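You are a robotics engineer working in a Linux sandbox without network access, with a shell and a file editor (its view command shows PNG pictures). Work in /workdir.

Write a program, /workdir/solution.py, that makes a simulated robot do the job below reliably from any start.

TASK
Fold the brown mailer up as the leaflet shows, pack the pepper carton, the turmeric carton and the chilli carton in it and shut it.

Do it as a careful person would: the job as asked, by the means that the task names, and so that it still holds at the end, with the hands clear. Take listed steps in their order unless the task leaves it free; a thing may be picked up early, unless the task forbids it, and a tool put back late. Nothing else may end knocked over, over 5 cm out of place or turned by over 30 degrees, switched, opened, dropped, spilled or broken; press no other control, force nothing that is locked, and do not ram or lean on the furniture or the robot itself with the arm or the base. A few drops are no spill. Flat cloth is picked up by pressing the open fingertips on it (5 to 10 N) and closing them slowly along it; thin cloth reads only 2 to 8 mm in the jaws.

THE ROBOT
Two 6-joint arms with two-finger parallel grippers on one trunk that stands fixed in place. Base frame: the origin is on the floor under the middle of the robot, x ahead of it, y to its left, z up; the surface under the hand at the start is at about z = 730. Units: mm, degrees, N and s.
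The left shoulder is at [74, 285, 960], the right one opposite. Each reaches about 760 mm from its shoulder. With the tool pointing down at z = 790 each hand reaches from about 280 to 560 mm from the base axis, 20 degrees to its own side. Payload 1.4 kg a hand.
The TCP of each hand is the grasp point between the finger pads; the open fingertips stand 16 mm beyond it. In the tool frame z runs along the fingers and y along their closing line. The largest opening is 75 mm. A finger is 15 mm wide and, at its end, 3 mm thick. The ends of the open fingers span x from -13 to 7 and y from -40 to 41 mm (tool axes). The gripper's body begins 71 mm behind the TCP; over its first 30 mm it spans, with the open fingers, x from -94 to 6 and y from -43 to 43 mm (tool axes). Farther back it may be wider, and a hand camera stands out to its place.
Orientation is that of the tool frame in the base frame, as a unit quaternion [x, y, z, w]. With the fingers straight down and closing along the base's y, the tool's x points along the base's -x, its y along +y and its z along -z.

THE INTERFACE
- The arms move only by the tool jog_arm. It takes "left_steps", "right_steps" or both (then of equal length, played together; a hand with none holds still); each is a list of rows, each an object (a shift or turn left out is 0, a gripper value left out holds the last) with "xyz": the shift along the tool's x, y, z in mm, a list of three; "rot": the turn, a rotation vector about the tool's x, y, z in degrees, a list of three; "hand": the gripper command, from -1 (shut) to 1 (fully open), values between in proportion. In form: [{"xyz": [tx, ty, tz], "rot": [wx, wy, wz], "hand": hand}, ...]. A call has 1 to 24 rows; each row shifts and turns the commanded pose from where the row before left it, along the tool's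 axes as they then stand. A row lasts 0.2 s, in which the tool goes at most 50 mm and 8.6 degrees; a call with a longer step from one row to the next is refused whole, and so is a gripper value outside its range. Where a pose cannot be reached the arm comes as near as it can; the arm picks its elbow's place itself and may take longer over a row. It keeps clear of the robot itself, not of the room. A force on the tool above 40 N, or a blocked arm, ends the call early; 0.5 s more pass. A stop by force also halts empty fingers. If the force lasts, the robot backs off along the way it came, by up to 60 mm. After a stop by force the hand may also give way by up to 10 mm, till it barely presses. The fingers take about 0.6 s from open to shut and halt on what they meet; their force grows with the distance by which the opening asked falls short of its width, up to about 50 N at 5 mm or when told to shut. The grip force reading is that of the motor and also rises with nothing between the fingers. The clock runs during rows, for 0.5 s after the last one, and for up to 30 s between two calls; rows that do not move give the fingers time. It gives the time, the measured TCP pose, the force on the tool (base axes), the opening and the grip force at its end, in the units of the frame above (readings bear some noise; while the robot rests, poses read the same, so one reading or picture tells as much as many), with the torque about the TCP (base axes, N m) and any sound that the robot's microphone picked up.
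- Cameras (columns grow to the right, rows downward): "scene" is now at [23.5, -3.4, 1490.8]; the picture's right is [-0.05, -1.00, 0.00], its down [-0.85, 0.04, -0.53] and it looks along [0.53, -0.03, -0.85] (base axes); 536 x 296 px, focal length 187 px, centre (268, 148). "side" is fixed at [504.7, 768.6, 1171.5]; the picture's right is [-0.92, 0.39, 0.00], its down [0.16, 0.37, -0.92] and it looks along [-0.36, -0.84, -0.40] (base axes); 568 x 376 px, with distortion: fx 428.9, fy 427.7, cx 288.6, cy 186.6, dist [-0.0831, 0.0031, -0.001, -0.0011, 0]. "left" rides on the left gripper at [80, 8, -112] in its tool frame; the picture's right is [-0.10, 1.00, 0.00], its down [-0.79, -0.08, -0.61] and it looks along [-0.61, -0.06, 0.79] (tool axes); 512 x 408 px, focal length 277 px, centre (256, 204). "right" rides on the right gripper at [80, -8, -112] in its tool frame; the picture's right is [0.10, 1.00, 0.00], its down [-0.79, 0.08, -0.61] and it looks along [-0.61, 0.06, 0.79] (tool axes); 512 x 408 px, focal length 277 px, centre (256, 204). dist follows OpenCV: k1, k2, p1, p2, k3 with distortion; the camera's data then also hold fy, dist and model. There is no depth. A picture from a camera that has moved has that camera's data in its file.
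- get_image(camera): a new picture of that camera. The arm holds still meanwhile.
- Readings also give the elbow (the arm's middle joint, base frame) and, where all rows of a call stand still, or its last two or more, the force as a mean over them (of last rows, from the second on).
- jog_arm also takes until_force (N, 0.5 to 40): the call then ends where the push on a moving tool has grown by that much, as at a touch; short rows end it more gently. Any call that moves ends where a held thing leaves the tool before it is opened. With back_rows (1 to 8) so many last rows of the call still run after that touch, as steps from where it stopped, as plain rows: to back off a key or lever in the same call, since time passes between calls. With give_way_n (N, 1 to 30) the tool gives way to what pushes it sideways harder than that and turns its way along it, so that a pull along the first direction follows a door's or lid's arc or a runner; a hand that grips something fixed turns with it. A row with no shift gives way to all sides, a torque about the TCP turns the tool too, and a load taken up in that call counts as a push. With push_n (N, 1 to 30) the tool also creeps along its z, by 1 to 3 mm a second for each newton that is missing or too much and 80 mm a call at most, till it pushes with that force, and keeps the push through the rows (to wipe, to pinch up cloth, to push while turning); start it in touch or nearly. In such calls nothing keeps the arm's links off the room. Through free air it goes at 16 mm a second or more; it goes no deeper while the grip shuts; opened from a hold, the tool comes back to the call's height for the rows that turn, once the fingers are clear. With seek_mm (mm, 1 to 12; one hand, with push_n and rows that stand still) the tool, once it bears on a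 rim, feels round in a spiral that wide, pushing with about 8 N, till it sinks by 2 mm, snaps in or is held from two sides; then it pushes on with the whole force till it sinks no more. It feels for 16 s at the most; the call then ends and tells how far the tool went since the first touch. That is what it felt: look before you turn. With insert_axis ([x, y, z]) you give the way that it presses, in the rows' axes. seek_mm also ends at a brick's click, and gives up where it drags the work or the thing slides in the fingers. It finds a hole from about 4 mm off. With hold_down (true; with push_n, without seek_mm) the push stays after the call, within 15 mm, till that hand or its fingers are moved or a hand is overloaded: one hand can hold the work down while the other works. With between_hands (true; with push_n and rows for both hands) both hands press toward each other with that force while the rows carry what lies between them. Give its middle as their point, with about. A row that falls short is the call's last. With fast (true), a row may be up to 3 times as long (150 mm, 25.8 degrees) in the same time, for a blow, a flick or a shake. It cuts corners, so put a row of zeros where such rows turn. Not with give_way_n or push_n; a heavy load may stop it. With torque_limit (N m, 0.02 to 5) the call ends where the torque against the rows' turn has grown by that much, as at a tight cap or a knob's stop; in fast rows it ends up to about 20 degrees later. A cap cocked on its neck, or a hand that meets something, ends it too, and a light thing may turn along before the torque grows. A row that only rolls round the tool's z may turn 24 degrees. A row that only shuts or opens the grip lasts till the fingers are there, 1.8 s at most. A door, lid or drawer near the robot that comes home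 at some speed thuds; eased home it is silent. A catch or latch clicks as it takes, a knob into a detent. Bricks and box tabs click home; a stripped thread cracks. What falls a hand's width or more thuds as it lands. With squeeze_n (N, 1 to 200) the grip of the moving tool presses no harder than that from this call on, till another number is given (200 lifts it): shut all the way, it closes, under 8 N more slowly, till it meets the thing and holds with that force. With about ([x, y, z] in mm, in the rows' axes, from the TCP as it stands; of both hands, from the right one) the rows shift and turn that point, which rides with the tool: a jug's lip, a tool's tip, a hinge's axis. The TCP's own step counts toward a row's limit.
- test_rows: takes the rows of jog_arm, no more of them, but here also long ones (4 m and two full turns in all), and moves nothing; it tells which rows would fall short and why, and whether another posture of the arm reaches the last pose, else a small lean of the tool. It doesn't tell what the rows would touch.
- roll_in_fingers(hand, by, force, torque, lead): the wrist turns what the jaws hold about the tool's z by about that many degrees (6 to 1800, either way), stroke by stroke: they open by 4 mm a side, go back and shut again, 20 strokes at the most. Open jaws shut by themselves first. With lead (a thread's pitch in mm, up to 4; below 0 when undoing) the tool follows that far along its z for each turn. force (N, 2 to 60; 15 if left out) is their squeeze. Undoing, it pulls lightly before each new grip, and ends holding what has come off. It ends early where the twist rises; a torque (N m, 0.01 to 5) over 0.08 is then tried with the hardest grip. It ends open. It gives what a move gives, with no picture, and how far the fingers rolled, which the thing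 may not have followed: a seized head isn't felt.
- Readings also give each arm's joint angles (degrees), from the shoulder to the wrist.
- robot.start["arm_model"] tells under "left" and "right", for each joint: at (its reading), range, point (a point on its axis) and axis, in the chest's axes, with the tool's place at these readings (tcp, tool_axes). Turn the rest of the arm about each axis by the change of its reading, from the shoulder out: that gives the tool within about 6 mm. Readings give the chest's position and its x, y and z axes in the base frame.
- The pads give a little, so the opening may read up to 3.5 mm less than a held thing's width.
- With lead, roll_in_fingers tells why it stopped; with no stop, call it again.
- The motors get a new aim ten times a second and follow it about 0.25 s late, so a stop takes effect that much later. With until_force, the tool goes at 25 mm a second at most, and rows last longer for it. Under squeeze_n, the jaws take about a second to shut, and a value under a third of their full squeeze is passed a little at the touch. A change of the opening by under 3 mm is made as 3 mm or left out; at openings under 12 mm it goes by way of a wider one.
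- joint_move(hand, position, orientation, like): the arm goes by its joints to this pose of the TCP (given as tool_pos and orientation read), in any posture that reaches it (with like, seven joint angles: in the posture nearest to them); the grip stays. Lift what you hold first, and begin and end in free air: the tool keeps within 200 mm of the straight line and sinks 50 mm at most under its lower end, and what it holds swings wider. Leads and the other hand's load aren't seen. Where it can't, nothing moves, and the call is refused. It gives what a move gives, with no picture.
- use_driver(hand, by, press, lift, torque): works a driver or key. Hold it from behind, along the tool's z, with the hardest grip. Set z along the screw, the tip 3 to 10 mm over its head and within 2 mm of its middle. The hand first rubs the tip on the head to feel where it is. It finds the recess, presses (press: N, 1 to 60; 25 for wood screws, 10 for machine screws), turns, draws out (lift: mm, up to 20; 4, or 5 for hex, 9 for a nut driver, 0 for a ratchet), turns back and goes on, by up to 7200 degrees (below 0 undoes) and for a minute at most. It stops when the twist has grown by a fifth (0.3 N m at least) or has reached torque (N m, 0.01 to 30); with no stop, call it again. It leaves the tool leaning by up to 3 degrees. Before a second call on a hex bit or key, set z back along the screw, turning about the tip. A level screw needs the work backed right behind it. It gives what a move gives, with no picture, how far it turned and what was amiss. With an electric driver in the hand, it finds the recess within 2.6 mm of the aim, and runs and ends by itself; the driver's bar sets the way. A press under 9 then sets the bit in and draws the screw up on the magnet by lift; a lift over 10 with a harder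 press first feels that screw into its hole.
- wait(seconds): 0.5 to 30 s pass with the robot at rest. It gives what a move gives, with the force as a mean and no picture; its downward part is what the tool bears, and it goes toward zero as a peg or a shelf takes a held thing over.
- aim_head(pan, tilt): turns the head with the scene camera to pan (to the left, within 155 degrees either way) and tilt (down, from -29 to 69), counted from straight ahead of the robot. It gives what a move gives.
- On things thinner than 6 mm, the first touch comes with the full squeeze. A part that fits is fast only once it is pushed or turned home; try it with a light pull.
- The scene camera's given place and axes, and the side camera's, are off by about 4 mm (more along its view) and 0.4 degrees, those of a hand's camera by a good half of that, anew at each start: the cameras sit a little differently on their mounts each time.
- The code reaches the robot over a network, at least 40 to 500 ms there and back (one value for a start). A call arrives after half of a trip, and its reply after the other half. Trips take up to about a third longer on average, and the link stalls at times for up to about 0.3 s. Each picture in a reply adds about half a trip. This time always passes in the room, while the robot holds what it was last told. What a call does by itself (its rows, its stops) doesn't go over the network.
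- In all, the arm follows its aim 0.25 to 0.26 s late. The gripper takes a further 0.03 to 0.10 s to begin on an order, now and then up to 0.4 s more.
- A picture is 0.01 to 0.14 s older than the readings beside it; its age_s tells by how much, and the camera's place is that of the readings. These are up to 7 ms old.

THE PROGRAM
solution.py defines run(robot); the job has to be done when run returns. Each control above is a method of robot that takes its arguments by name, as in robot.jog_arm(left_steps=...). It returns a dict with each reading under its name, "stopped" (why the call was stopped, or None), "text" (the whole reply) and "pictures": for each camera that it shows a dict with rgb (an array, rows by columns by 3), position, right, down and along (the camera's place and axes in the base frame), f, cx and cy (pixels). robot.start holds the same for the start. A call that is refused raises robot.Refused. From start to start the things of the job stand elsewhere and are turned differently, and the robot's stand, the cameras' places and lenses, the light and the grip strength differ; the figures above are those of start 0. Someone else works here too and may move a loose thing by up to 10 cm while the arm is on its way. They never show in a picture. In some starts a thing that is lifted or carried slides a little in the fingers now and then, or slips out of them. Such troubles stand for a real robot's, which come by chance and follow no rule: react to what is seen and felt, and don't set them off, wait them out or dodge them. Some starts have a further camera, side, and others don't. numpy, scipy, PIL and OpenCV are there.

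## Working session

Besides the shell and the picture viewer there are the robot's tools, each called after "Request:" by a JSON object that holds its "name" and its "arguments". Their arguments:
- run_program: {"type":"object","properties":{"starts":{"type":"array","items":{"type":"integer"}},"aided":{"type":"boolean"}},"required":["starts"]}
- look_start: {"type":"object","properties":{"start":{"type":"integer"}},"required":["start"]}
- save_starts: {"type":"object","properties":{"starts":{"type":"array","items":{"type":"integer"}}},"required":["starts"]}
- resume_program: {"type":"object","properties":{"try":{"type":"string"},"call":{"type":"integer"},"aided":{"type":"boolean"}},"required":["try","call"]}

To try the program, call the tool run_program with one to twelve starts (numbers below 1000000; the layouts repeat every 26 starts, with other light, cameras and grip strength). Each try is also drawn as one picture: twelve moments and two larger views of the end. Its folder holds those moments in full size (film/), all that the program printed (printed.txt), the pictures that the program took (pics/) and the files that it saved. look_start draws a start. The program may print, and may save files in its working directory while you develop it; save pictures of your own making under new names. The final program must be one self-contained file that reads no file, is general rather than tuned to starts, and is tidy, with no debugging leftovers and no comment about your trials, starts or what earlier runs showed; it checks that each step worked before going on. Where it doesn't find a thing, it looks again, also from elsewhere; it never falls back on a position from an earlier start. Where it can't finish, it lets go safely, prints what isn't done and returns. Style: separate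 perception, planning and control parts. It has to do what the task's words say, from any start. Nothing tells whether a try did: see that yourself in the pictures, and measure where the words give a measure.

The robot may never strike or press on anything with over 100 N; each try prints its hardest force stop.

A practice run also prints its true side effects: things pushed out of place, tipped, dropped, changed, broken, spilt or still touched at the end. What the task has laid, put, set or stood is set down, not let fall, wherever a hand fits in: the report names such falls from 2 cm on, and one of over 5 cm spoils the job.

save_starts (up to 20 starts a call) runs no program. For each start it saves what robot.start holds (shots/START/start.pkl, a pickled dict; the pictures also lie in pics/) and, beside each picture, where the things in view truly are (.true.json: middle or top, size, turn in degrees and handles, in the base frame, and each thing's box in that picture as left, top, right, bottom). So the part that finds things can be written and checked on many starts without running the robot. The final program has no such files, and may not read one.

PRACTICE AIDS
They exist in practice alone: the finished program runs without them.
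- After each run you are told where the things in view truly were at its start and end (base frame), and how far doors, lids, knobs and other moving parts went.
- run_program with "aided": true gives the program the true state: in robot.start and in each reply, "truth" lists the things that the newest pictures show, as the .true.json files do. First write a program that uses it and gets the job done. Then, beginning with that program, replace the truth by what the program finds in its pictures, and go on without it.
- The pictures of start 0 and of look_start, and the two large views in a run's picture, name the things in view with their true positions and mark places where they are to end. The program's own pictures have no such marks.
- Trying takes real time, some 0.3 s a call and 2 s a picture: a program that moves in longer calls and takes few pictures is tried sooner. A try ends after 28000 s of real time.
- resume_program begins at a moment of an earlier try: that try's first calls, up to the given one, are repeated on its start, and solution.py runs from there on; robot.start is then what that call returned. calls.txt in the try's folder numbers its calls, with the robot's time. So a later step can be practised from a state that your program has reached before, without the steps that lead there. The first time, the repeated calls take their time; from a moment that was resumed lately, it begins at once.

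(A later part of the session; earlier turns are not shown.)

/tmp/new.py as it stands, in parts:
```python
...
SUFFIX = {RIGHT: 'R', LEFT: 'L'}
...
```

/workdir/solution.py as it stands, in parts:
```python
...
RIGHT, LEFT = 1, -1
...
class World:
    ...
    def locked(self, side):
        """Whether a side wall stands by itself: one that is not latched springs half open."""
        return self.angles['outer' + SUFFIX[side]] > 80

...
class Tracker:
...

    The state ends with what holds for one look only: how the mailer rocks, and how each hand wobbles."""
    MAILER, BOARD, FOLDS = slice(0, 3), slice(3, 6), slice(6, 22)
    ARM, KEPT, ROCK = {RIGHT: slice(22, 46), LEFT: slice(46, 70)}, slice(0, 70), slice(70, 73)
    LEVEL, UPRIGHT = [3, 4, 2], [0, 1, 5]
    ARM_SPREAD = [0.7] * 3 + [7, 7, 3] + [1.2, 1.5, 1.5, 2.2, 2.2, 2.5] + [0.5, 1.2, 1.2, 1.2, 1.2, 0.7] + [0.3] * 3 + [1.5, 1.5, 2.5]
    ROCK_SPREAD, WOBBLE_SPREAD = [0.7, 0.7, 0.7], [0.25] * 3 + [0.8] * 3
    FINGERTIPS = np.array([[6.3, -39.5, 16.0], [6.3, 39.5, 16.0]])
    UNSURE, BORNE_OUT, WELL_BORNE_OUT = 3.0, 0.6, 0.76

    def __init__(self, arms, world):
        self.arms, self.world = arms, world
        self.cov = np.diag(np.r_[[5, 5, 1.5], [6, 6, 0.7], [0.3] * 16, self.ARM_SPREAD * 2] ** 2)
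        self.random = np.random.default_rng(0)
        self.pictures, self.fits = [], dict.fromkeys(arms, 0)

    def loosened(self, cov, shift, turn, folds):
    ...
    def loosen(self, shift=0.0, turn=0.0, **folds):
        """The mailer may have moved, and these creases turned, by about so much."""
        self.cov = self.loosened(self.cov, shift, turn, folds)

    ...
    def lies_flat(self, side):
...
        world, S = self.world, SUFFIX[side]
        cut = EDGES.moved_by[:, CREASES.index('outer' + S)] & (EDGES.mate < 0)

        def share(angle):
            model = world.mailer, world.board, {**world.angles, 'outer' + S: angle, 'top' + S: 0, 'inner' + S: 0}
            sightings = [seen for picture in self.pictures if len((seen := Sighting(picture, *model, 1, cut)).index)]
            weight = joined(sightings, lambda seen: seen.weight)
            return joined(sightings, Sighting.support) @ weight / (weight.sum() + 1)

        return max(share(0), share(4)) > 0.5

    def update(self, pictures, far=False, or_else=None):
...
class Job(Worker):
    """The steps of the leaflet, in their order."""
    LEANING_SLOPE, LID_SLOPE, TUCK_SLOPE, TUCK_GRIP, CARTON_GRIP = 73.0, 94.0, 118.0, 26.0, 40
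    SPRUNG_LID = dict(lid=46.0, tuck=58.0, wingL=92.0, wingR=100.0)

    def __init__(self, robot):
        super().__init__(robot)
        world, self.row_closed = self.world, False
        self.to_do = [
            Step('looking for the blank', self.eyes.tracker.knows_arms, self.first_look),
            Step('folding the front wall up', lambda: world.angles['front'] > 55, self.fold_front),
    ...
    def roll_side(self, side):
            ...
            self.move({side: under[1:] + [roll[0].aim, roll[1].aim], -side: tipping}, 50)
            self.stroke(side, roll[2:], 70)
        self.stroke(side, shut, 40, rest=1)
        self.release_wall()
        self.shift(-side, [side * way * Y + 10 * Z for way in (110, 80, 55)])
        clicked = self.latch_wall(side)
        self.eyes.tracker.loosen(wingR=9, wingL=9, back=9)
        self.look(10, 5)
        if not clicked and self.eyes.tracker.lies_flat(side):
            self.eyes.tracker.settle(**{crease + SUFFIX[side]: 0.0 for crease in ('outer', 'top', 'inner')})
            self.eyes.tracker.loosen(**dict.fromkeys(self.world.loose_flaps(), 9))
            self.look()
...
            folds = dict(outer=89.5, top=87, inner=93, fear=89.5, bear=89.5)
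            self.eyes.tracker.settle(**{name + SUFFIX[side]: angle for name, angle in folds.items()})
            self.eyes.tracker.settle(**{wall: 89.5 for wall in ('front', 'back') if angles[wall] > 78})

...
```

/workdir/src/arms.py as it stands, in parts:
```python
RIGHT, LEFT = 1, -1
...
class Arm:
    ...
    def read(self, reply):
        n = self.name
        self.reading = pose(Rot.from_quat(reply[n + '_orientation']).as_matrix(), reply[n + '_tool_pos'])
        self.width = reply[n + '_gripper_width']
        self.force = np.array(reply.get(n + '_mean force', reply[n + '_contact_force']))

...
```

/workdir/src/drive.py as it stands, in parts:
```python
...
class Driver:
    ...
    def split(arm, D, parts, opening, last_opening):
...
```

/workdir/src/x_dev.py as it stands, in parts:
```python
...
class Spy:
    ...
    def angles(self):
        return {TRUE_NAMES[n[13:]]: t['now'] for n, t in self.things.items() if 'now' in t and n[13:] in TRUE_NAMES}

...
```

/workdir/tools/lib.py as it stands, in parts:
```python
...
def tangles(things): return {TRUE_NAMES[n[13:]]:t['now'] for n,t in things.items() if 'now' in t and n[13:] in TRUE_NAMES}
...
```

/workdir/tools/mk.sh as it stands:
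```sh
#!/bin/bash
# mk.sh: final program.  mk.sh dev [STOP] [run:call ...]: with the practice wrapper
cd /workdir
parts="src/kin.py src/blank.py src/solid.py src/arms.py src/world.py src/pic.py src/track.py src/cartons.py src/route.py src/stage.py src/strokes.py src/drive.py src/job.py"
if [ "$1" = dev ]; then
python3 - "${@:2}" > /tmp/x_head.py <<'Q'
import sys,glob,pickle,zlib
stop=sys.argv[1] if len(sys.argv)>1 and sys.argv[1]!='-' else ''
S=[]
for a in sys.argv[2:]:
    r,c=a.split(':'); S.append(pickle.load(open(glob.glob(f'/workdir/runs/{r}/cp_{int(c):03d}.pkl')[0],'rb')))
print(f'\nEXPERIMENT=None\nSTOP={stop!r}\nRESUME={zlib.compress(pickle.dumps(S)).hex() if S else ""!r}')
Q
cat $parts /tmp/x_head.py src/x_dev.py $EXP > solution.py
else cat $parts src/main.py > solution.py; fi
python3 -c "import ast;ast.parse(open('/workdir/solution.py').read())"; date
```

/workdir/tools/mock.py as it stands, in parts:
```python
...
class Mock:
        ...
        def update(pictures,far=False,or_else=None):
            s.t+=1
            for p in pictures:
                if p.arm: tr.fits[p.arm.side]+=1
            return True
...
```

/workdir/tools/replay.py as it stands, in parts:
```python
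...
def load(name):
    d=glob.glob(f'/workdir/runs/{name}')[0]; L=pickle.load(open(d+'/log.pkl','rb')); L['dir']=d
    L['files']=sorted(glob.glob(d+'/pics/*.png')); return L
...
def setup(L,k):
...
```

```bash
cd /workdir; tools/mk.sh; sort /tmp/w3 | uniq -c; cat tools/mock.py | cut -c1-220
```

```text
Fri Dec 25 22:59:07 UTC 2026
     23 flat True
     68 up False
      1 up True
# kinematic mock: plays solution.py (dev build) with perfect perception, reports clearances after each move
import sys,os,copy,pickle,json,glob,time,traceback
sys.path.insert(0,'/workdir/tools')
import numpy as np, geo
from dev import tile
G={'__name__':'sol'}; exec(compile(open('/workdir/solution.py').read(),'solution.py','exec'),G); globals().update({k:v for k,v in G.items() if not k.startswith('__')})
NAMES=[f'f{i}' for i in range(6) for s in 'ab']+['body','motor','cam','rod','j5','l4','j4','fore','x']
BOARDS={1:(449,53),2:(520,-18),4:(520,-18),11:(484,-14),15:(414,18),19:(449,-18)}
LEVEL=int(os.environ.get('ALL',0))
class Mock:
    class Refused(Exception): pass
    def __init__(s,n=1):
        s.start=pickle.load(open(f'/workdir/shots/{n}/start.pkl','rb')); s.num=n
        T={}
        for f in glob.glob(f'/workdir/shots/{n}/pics/*.true.json'):
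            for t in json.load(open(f))['things']: T[t['name']]=t
        s.things=T
        s.T={h:pose(Rot.from_quat(s.start[h+'_orientation']).as_matrix(),s.start[h+'_tool_pos']) for h in ('left','right')}
        s.w={h:75 for h in s.T}; s.t=0; s.n=0; s.worst={}; s.ims=[]; s.tags=[]
    def attach(s,job):
        s.job=job; w=job.world; tr=job.eyes.tracker; P=lambda t,z: level(*t['centre'][:2],t['yaw'],z)
        def blank(scene):
            b=s.things.get('sample parcel work board'); w.board=P(b,740) if b else level(*BOARDS[s.num],-45,740)
            if w.mailer is None:
                w.mailer=P(s.things['brown mailer'],741)
                for c in ('pepper','turmeric','chilli'): w.cartons[c]=P(s.things[c+' carton'],748.5)
            return True
        def update(pictures,far=False,or_else=None):
            s.t+=1
            for p in pictures:
                if p.arm: tr.fits[p.arm.side]+=1
            return True
        def picture(side=None):
            s.t+=.5; return type('P',(),{'arm':job.arms.get(side)})
        job.eyes.find_blank=job.eyes.find_mailer=blank; tr.update=update; job.eyes.picture=picture
        def fc(p,names=('pepper','turmeric','chilli'),doubt=0):
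            if doubt:
                for k,n in enumerate(names):
                    if n not in w.cartons: w.packed[n]=pose(p=[job.stager.SLOTS[k][1],6,9])
            return {n:1 for n in names if n in w.cartons or n in w.packed}
        job.eyes.find_cartons=fc
        play,stroke=job.driver.play,job.stroke
        def play2(*a):
            play(*a)
            st=[f.name for f in traceback.extract_stack() if f.name not in ('play2','move','ensure','<lambda>','stroke','stroke2','action2','move2','bear_down')]
            s.tag='/'.join(st[-2:]); s.pending and s.mark(s.tag)
        def stroke2(side,keys,speed=60.,rest=0):
            s.pending=False
            for k,key in enumerate(keys):
                stroke(side,[key],speed); s.t-=.9*(k>0); s.mark(f'{s.tag}.{k}')
            s.pending=True
        move=job.move
        def move2(ways,*a,**k):
            move(ways,*a,**k)
            for side in ways:
                arm=job.arms[side]; arm.force=-arm.aim.force*[1,1,arm.aim.force[2]<-10]
                if any(f.name=='drag' for f in traceback.extract_stack()): arm.reading=arm.kin.fk(arm.solve(arm.aim.moved(np.zeros(3))))
        job.move=move2
        s.pending=True; job.driver.play=play2; job.stroke=stroke2; job.say=lambda t,m=True: print('   ',t)
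        G['print']=lambda *a,**k: None if str(a[0]).startswith('==') and not LEVEL else print(*a,**k)
        job.driver.sounds=lambda:'click'
    def low(s,k,v,info):
        if k not in s.worst or v<s.worst[k][0]: s.worst[k]=(v,info)
    def check(s):
        S={}
        for a in s.job.arms.values():
            q=a.kin.ik(s.T[a.name]); S[a.name]=so=a.solids(q,s.w[a.name]); p,r=so.beads()
            room=np.minimum(q-a.kin.limits[:,0],a.kin.limits[:,1]-q); room[2]-=20
            s.low(a.name[0]+'m',room.min(),f'j{room.argmin()+1}')
            s.low(a.name[0]+'plat',(TRUNK.distances(p)-r).min(),'')
            s.low(a.name[0]+'floor',(s.job.world.headroom(p)-r)[so.owner>=10].min(),'')
        p,r=S['left'].beads(); d=S['right'].distances(p)-r; s.low('arms',d.min(),NAMES[d.min(1).argmin()]); s.S=S
    def mark(s,tag):
        s.check(); w=s.job.world; fr=panel_frames(w.angles); out=''
        for h,so in s.S.items():
            hits=[]
            for n,p in [] if w.mailer is None else [(n,apply(w.mailer@fr[n],p)) for n,p in PANEL_POINTS.items()]+[(n,apply(T,CARTON_TOP)) for n,T in w.cartons.items()]:
                P=p[p[:,2]>745]
                if len(P):
                    d=so.distances(P).min(1)
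                    if d.min()<5: hits.append(f'{n}:{NAMES[d.argmin()]}:{d.min():.0f}')
            if hits: out+=f' {h[0]}[{" ".join(hits)}]'
        lim={'m':4,'plat':9,'floor':-1,'arms':18}
        bad=' '.join(f'{k}={v[0]:.0f}{v[1]}' for k,v in s.worst.items() if v[0]<lim[k if k=='arms' else k[1:]])
        rep=bad==getattr(s,'bad',''); s.bad=bad
        if (bad and not rep) or (out and LEVEL) or LEVEL>1: print(f'{s.t:4.0f}s {tag:14s}',out if LEVEL else '','  !!'+bad if bad else '')
        s.worst={}
        if any(a in tag for a in sys.argv[1:]):
            hands={a.name:(a.pose_at(a.kin.ik(s.T[a.name])),s.w[a.name]) for a in s.job.arms.values()}
            for eye in json.loads(os.environ.get('EYES','[[60,-520,330],[520,160,300]]')):
                s.ims.append(geo.scene(w.mailer,w.angles,hands,eye,tag,620,size=(480,400)))
    def reply(s):
        s.n+=1
        r=dict(time=s.t,stopped=None,text='')
        for h in s.T:
            r[h+'_tool_pos']=s.T[h][:3,3].tolist(); r[h+'_orientation']=Rot.from_matrix(s.T[h][:3,:3]).as_quat().tolist()
            r[h+'_contact_force']=[0,0,4.]; r[h+'_grasp_force']=3*(s.w[h]<27); r[h+'_gripper_width']=38.2 if abs(s.w[h]-30)<.1 and any(f.name in ('take_carton','pack') for f in traceback.extract_stack()) else max(s.w[h],
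        return r
    def jog_arm(s,left_steps=None,right_steps=None,**k):
        S={h:v for h,v in (('left',left_steps),('right',right_steps)) if v}
        for i in range(len(next(iter(S.values())))):
            for h,v in S.items():
                assert np.linalg.norm(v[i]['xyz'])<=50 and np.linalg.norm(v[i]['rot'])<=8.6
                s.T[h]=s.T[h]@pose(from_rotvec(v[i].get('rot',[0,0,0])),v[i].get('xyz',[0,0,0]))
                if 'hand' in v[i]: s.w[h]=(v[i]['hand']+1)*37.5
            s.t+=.2; s.check()
        s.t+=.9
        return s.reply()
    def wait(s,seconds): s.t+=seconds; return s.reply()
    def aim_head(s,**k): return s.reply()
os.chdir('/tmp')
for n in os.environ.get('START','1').split(','):
    m=Mock(int(n)); t0=time.time(); print('######## start',n)
    G['run'](m); print('cpu',round(time.time()-t0))
    if m.ims: tile(m.ims,4,'m')
```

```bash
cd /workdir/tools; cat > /tmp/q.py <<'Q'
from replay import *
for r in ('070_start1059','071_start1059','071_start1058','070_start1055','070_start1054'):
    L=load(r); g=[k for k,e in enumerate(L['log']) if e['args'].get('squeeze_n',200)<200][0]
    print(r)
    for e in L['log'][g-1:g+2]:
        R=e['reply']; print('  ',R['time'],R['left_tool_pos'],R['left_contact_force'],R['left_gripper_width'],len(e['args'].get('left_steps',[])),str(R['stopped'])[:30])
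    print('   rows',[(np.round(x['xyz'],1).tolist(),x.get('hand')) for x in L['log'][g+1]['args']['left_steps'][:8]])
    print('   err',L['looks'][-1]['state']['arms'][LEFT][3][:6])
lines=open('/tmp/w3').read().split('\n'); n=0
for name in [os.path.basename(os.path.dirname(f)) for f in sorted(glob.glob('/workdir/runs/05[2-4]*/log.pkl'))][::-1]:
    if n>=len(lines)-1: break
    L=load(name)
    for k,look in enumerate(L['looks']):
        A=look['state']['world']['angles']
        for S,O in ('RL','LR'):
            if A['outer'+S]==90 and A['top'+S]==88 and len(look['pictures'])==2 and look['ok']:
                T=tangles(look['things'])
                for side,W in SUFFIX.items():
                    if n<len(lines) and lines[n]=='up True': print(name,k,'rolled',S,'judged',W,'true',T.get('outer'+W))
                    n+=1
Q
PYTHONPATH=. timeout 40 python3 /tmp/q.py
```

```text
Traceback (most recent call last):
  File "/tmp/q.py", line 1, in <module>
    from replay import *
  File "/workdir/tools/replay.py", line 2, in <module>
    from lib import *
  File "/workdir/tools/lib.py", line 3, in <module>
    from dev import tile
  File "/workdir/tools/dev.py", line 2, in <module>
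    from kin import *
  File "/workdir/src/kin.py", line 14, in <module>
    import cv2
ModuleNotFoundError: No module named 'cv2'
```

```bash
cd /workdir/tools; timeout 40 ./py /tmp/q.py
```

```text
070_start1059
   24.8 [335.3, 162.9, 777.7] [0.3, 0.9, 1.8] 65.1 1 None
   25.6 [335.2, 162.9, 777.6] [0.7, -0.2, 1.2] 65.1 1 None
   29.6 [338.1, 163.7, 754.3] [-4.4, -0.1, 15.7] 38.6 11 None
   rows [([4.1, 0.0, 6.7], None), ([4.1, 0.0, 6.7], None), ([2.3, 0.0, 3.7], None), ([2.3, 0.0, 3.7], None), ([3.2, 1.6, 0.1], None), ([0.0, 0.0, 0.0], -0.19999999999999996), ([0.0, 0.0, 0.0], None), ([0.0, 0.0, 0.0], None)]
   err [ -0.2  -0.6  -0.1 -14.6   7.5   1.6]
071_start1059
   24.3 [335.2, 162.9, 777.2] [0.1, -0.1, 1.6] 65.1 1 None
   25.1 [334.2, 162.7, 776.6] [-0.2, 0.6, 1.1] 65.1 1 None
   27.2 [337.3, 161.9, 755.1] [-2.0, -0.6, 3.7] 44.3 11 stopped in row 6 (left hand): 
   rows [([4.1, -0.0, 6.7], None), ([4.1, -0.0, 6.7], None), ([2.3, -0.0, 3.8], None), ([2.3, -0.0, 3.8], None), ([3.1, 1.6, 0.1], None), ([0.0, 0.0, 0.0], -0.19999999999999996), ([0.0, 0.0, 0.0], None), ([0.0, 0.0, 0.0], None)]
   err [ -0.2  -0.6  -0.1 -14.9   7.5   1.7]
071_start1058
   27.4 [329.7, 240.4, 783.9] [-0.6, 0.3, 1.0] 66.0 1 None
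   28.2 [329.5, 240.4, 783.8] [-0.6, 0.5, 1.2] 66.0 1 None
   32.2 [332.5, 238.1, 758.8] [-1.8, 1.7, 7.8] 38.4 11 None
   rows [([4.3, -0.3, 6.7], None), ([4.3, -0.3, 6.7], None), ([2.4, -0.1, 3.8], None), ([2.4, -0.1, 3.8], None), ([1.6, -0.8, 0.3], None), ([0.0, 0.0, 0.0], -0.19999999999999996), ([0.0, 0.0, 0.0], None), ([0.0, 0.0, 0.0], None)]
   err [ 0.2 -0.6  0.   6.1 -3.1  0.5]
070_start1055
   68.7 [349.9, 256.9, 786.7] [-1.0, 0.0, 0.9] 66.4 1 None
   69.9 [349.8, 256.9, 786.7] [0.1, -0.9, 1.1] 66.4 1 None
   74.6 [347.5, 256.5, 760.1] [0.5, -0.7, 0.3] 38.6 11 None
   rows [([3.8, -0.2, 7.0], None), ([3.8, -0.2, 7.0], None), ([2.1, -0.1, 3.9], None), ([2.1, -0.1, 3.9], None), ([3.3, -1.1, -0.0], None), ([0.0, 0.0, 0.0], -0.19999999999999996), ([0.0, 0.0, 0.0], None), ([0.0, 0.0, 0.0], None)]
   err [ 0.4 -0.2  0.1  7.6 -0.7  0.8]
070_start1054
   77.9 [294.2, 176.2, 782.0] [0.6, 0.4, 1.5] 66.1 1 None
   79.0 [294.0, 176.6, 781.8] [-1.1, -0.3, 2.0] 66.1 1 None
   83.2 [293.7, 177.0, 755.3] [0.2, -0.3, -0.1] 38.5 11 None
   rows [([4.1, -0.3, 6.8], None), ([4.1, -0.3, 6.8], None), ([2.3, -0.2, 3.8], None), ([2.3, -0.2, 3.8], None), ([1.5, 0.8, 0.3], None), ([0.0, 0.0, 0.0], -0.19999999999999996), ([0.0, 0.0, 0.0], None), ([0.0, 0.0, 0.0], None)]
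   err [ 0.1 -0.6 -0.2 -8.3 -4.2 -0.9]
053_start74 34 rolled R judged R true 89.4
```

```bash
cd /workdir; python3 - <<'Q'
import glob
def S(a,b):
    f=[f for f in glob.glob('src/*.py') if a in open(f).read() and 'x_dev' not in f][0]
    s=open(f).read(); assert s.count(a)==1,(f,a); open(f,'w').write(s.replace(a,b))
S("118.0, 26.0, 40","118.0, 26.0, 32")
S("if not clicked and self.eyes.tracker.lies_flat(side):","if not clicked and self.world.locked(side) and self.eyes.tracker.lies_flat(side):")
S("max(share(0), share(4)) > 0.5\n","max(share(0), share(4)) > self.FLAP_BORNE_OUT\n")
S("UNSURE, BORNE_OUT, WELL_BORNE_OUT = 3.0, 0.6, 0.76","UNSURE, FLAP_BORNE_OUT, BORNE_OUT, WELL_BORNE_OUT = 3.0, 0.56, 0.6, 0.76")
Q
cat > /tmp/q2.py <<'Q'
from replay import *
L=load('053_start74'); L['files'].sort(key=lambda f:int(os.path.basename(f).split('_')[0]))
for both in (1,0):
    tr,world,pics,_=setup(L,34)
    if both: world.angles.update(outerL=90,topL=88,innerL=92); tr.loosen(outerL=9,topL=9,innerL=9)
    tr.update(pics)
    for th in (0.5,0.56,0.6):
        tr.FLAP_BORNE_OUT=th; print(both,th,'R(up)',tr.lies_flat(RIGHT),'L(flat)',tr.lies_flat(LEFT))
Q
tools/mk.sh dev - >/dev/null; cp solution.py /tmp/dev_solution.py; tools/mk.sh
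sed -e "s#/workdir/solution.py#/tmp/dev_solution.py#" -e "s/job.driver.sounds=lambda:'click'/s.flats=[True]; job.driver.sounds=lambda:'' if s.flats else 'click'; tr.lies_flat=lambda side:(print('FLAT',side),s.flats.pop())[1]/" tools/mock.py > tools/mock2.py
(START=1 timeout 100 python3 tools/mock2.py > /tmp/m2 2>&1 &) ; cd tools; timeout 40 ./py /tmp/q2.py; for i in $(seq 60); do grep -q "^cpu\|Error" /tmp/m2 && break; sleep 1; done; grep -v '!!' /tmp/m2 | tail; grep -c '!!' /tmp/m2
```

```text
1 0.5 R(up) True L(flat) True
1 0.56 R(up) False L(flat) True
1 0.6 R(up) False L(flat) True
0 0.5 R(up) False L(flat) True
0 0.56 R(up) False L(flat) True
0 0.6 R(up) False L(flat) True
######## start 1
FLAT 1
CRASH jog_arm:103 < call:2495 < limit_grip:1826 < take_carton:2317 < pack:2326 < <lambda>:2041 KeyError('rot')
cpu 13
4
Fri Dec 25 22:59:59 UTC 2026
```

```bash
cd /workdir; sed -i "s/np.linalg.norm(v\[i\]\['rot'\])/np.linalg.norm(v[i].get('rot',0))/" tools/mock.py tools/mock2.py; (START=1 timeout 90 python3 tools/mock2.py > /tmp/m2 2>&1 & START=15 timeout 90 python3 tools/mock2.py > /tmp/m3 2>&1; wait); grep -v '!!' /tmp/m2 /tmp/m3 | tail -12; tools/mk.sh; diff old/solution_069.py solution.py; python3 -c "
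import importlib.util as u
s=u.spec_from_file_location('s','solution.py'); m=u.module_from_spec(s); s.loader.exec_module(m); print('imports', callable(m.run), hasattr(m,'DevJob'))"; grep -c "open(\|pickle\|truth" solution.py; cp solution.py old/solution_072.py
```

```text
/tmp/m2:######## start 1
/tmp/m2:FLAT 1
/tmp/m2:ALL DONE 631.1000000000001
/tmp/m2:cpu 21
/tmp/m3:######## start 15
/tmp/m3:FLAT 1
/tmp/m3:ALL DONE 644.6000000000023
/tmp/m3:cpu 28
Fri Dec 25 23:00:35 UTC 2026
351c351
<         self.side = side
---
>         self.side, self.unreached = side, []
361a362,366
>     def shuns(self, aim):
>         """Whether the robot has fallen short of a pose like this one."""
>         steps = [inv(T) @ aim.pose() for T in self.unreached]
>         return any(np.linalg.norm(D[:3, 3]) < 30 and np.linalg.norm(rotvec(D[:3, :3])) < 16 for D in steps)
> 
808c813
<     UNSURE, BORNE_OUT, WELL_BORNE_OUT = 3.0, 0.6, 0.76
---
>     UNSURE, FLAP_BORNE_OUT, BORNE_OUT, WELL_BORNE_OUT = 3.0, 0.56, 0.6, 0.76
1010a1016,1028
>     def lies_flat(self, side):
>         """Whether the last pictures show a side flap's cut edges down on the board; its standing ears look like the wall."""
>         world, S = self.world, SUFFIX[side]
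>         cut = EDGES.moved_by[:, CREASES.index('outer' + S)] & (EDGES.mate < 0)
> 
>         def share(angle):
>             model = world.mailer, world.board, {**world.angles, 'outer' + S: angle, 'top' + S: 0, 'inner' + S: 0}
>             sightings = [seen for picture in self.pictures if len((seen := Sighting(picture, *model, 1, cut)).index)]
>             weight = joined(sightings, lambda seen: seen.weight)
>             return joined(sightings, Sighting.support) @ weight / (weight.sum() + 1)
> 
>         return max(share(0), share(4)) > self.FLAP_BORNE_OUT
> 
1296,1297c1314,1315
<         if margin < -10:
<             return 1.5 * margin
---
>         if margin < -10 or arm.shuns(aim):
>             return 1.5 * min(margin, -10)
1720c1738
<     ROWS, ROW_MM, ROW_DEG = 24, 48.0, 8.3
---
>     ROWS, ROW_MM, ROW_DEG, FULL_GRIP = 24, 48.0, 8.3, 200
1725c1743
<         self.heard = ''
---
>         self.heard, self.grips = '', dict.fromkeys(self.arms, self.FULL_GRIP)
1780a1799,1800
>                     if f'{self.arms[s].name} hand out of reach' in hitch:
>                         self.arms[s].unreached.append(poses[s])
1801a1822,1827
>     def limit_grip(self, side, force=FULL_GRIP):
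>         """From now on a hand squeezes no harder than this."""
>         if self.grips[side] != force:
>             self.grips[side] = force
>             self.note(self.robot.jog_arm(**{self.arms[side].name + '_steps': [{'xyz': [0, 0, 0]}]}, squeeze_n=force))
> 
1960a1987
>             self.driver.limit_grip(side)
1990c2017
<     LEANING_SLOPE, LID_SLOPE, TUCK_SLOPE, TUCK_GRIP = 73.0, 94.0, 118.0, 26.0
---
>     LEANING_SLOPE, LID_SLOPE, TUCK_SLOPE, TUCK_GRIP, CARTON_GRIP = 73.0, 94.0, 118.0, 26.0, 32
2206c2233,2237
<         if clicked and self.world.locked(side):
---
>         if not clicked and self.world.locked(side) and self.eyes.tracker.lies_flat(side):
>             self.eyes.tracker.settle(**{crease + SUFFIX[side]: 0.0 for crease in ('outer', 'top', 'inner')})
>             self.eyes.tracker.loosen(**dict.fromkeys(self.world.loose_flaps(), 9))
>             self.look()
>         elif clicked and self.world.locked(side):
2286c2317,2318
<                 self.move({side: [aim.moved(9 * Z), aim.moved(4.5 * Z), aim, touching, touching.opened(30)]}, rest=2)
---
>                 self.driver.limit_grip(side, self.CARTON_GRIP)
>                 self.move({side: [aim.moved(9 * Z), aim.moved(4.5 * Z), aim, touching, touching.opened(30)]}, rest=5)
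2309a2342
>         self.driver.limit_grip(side)
imports True False
0
```

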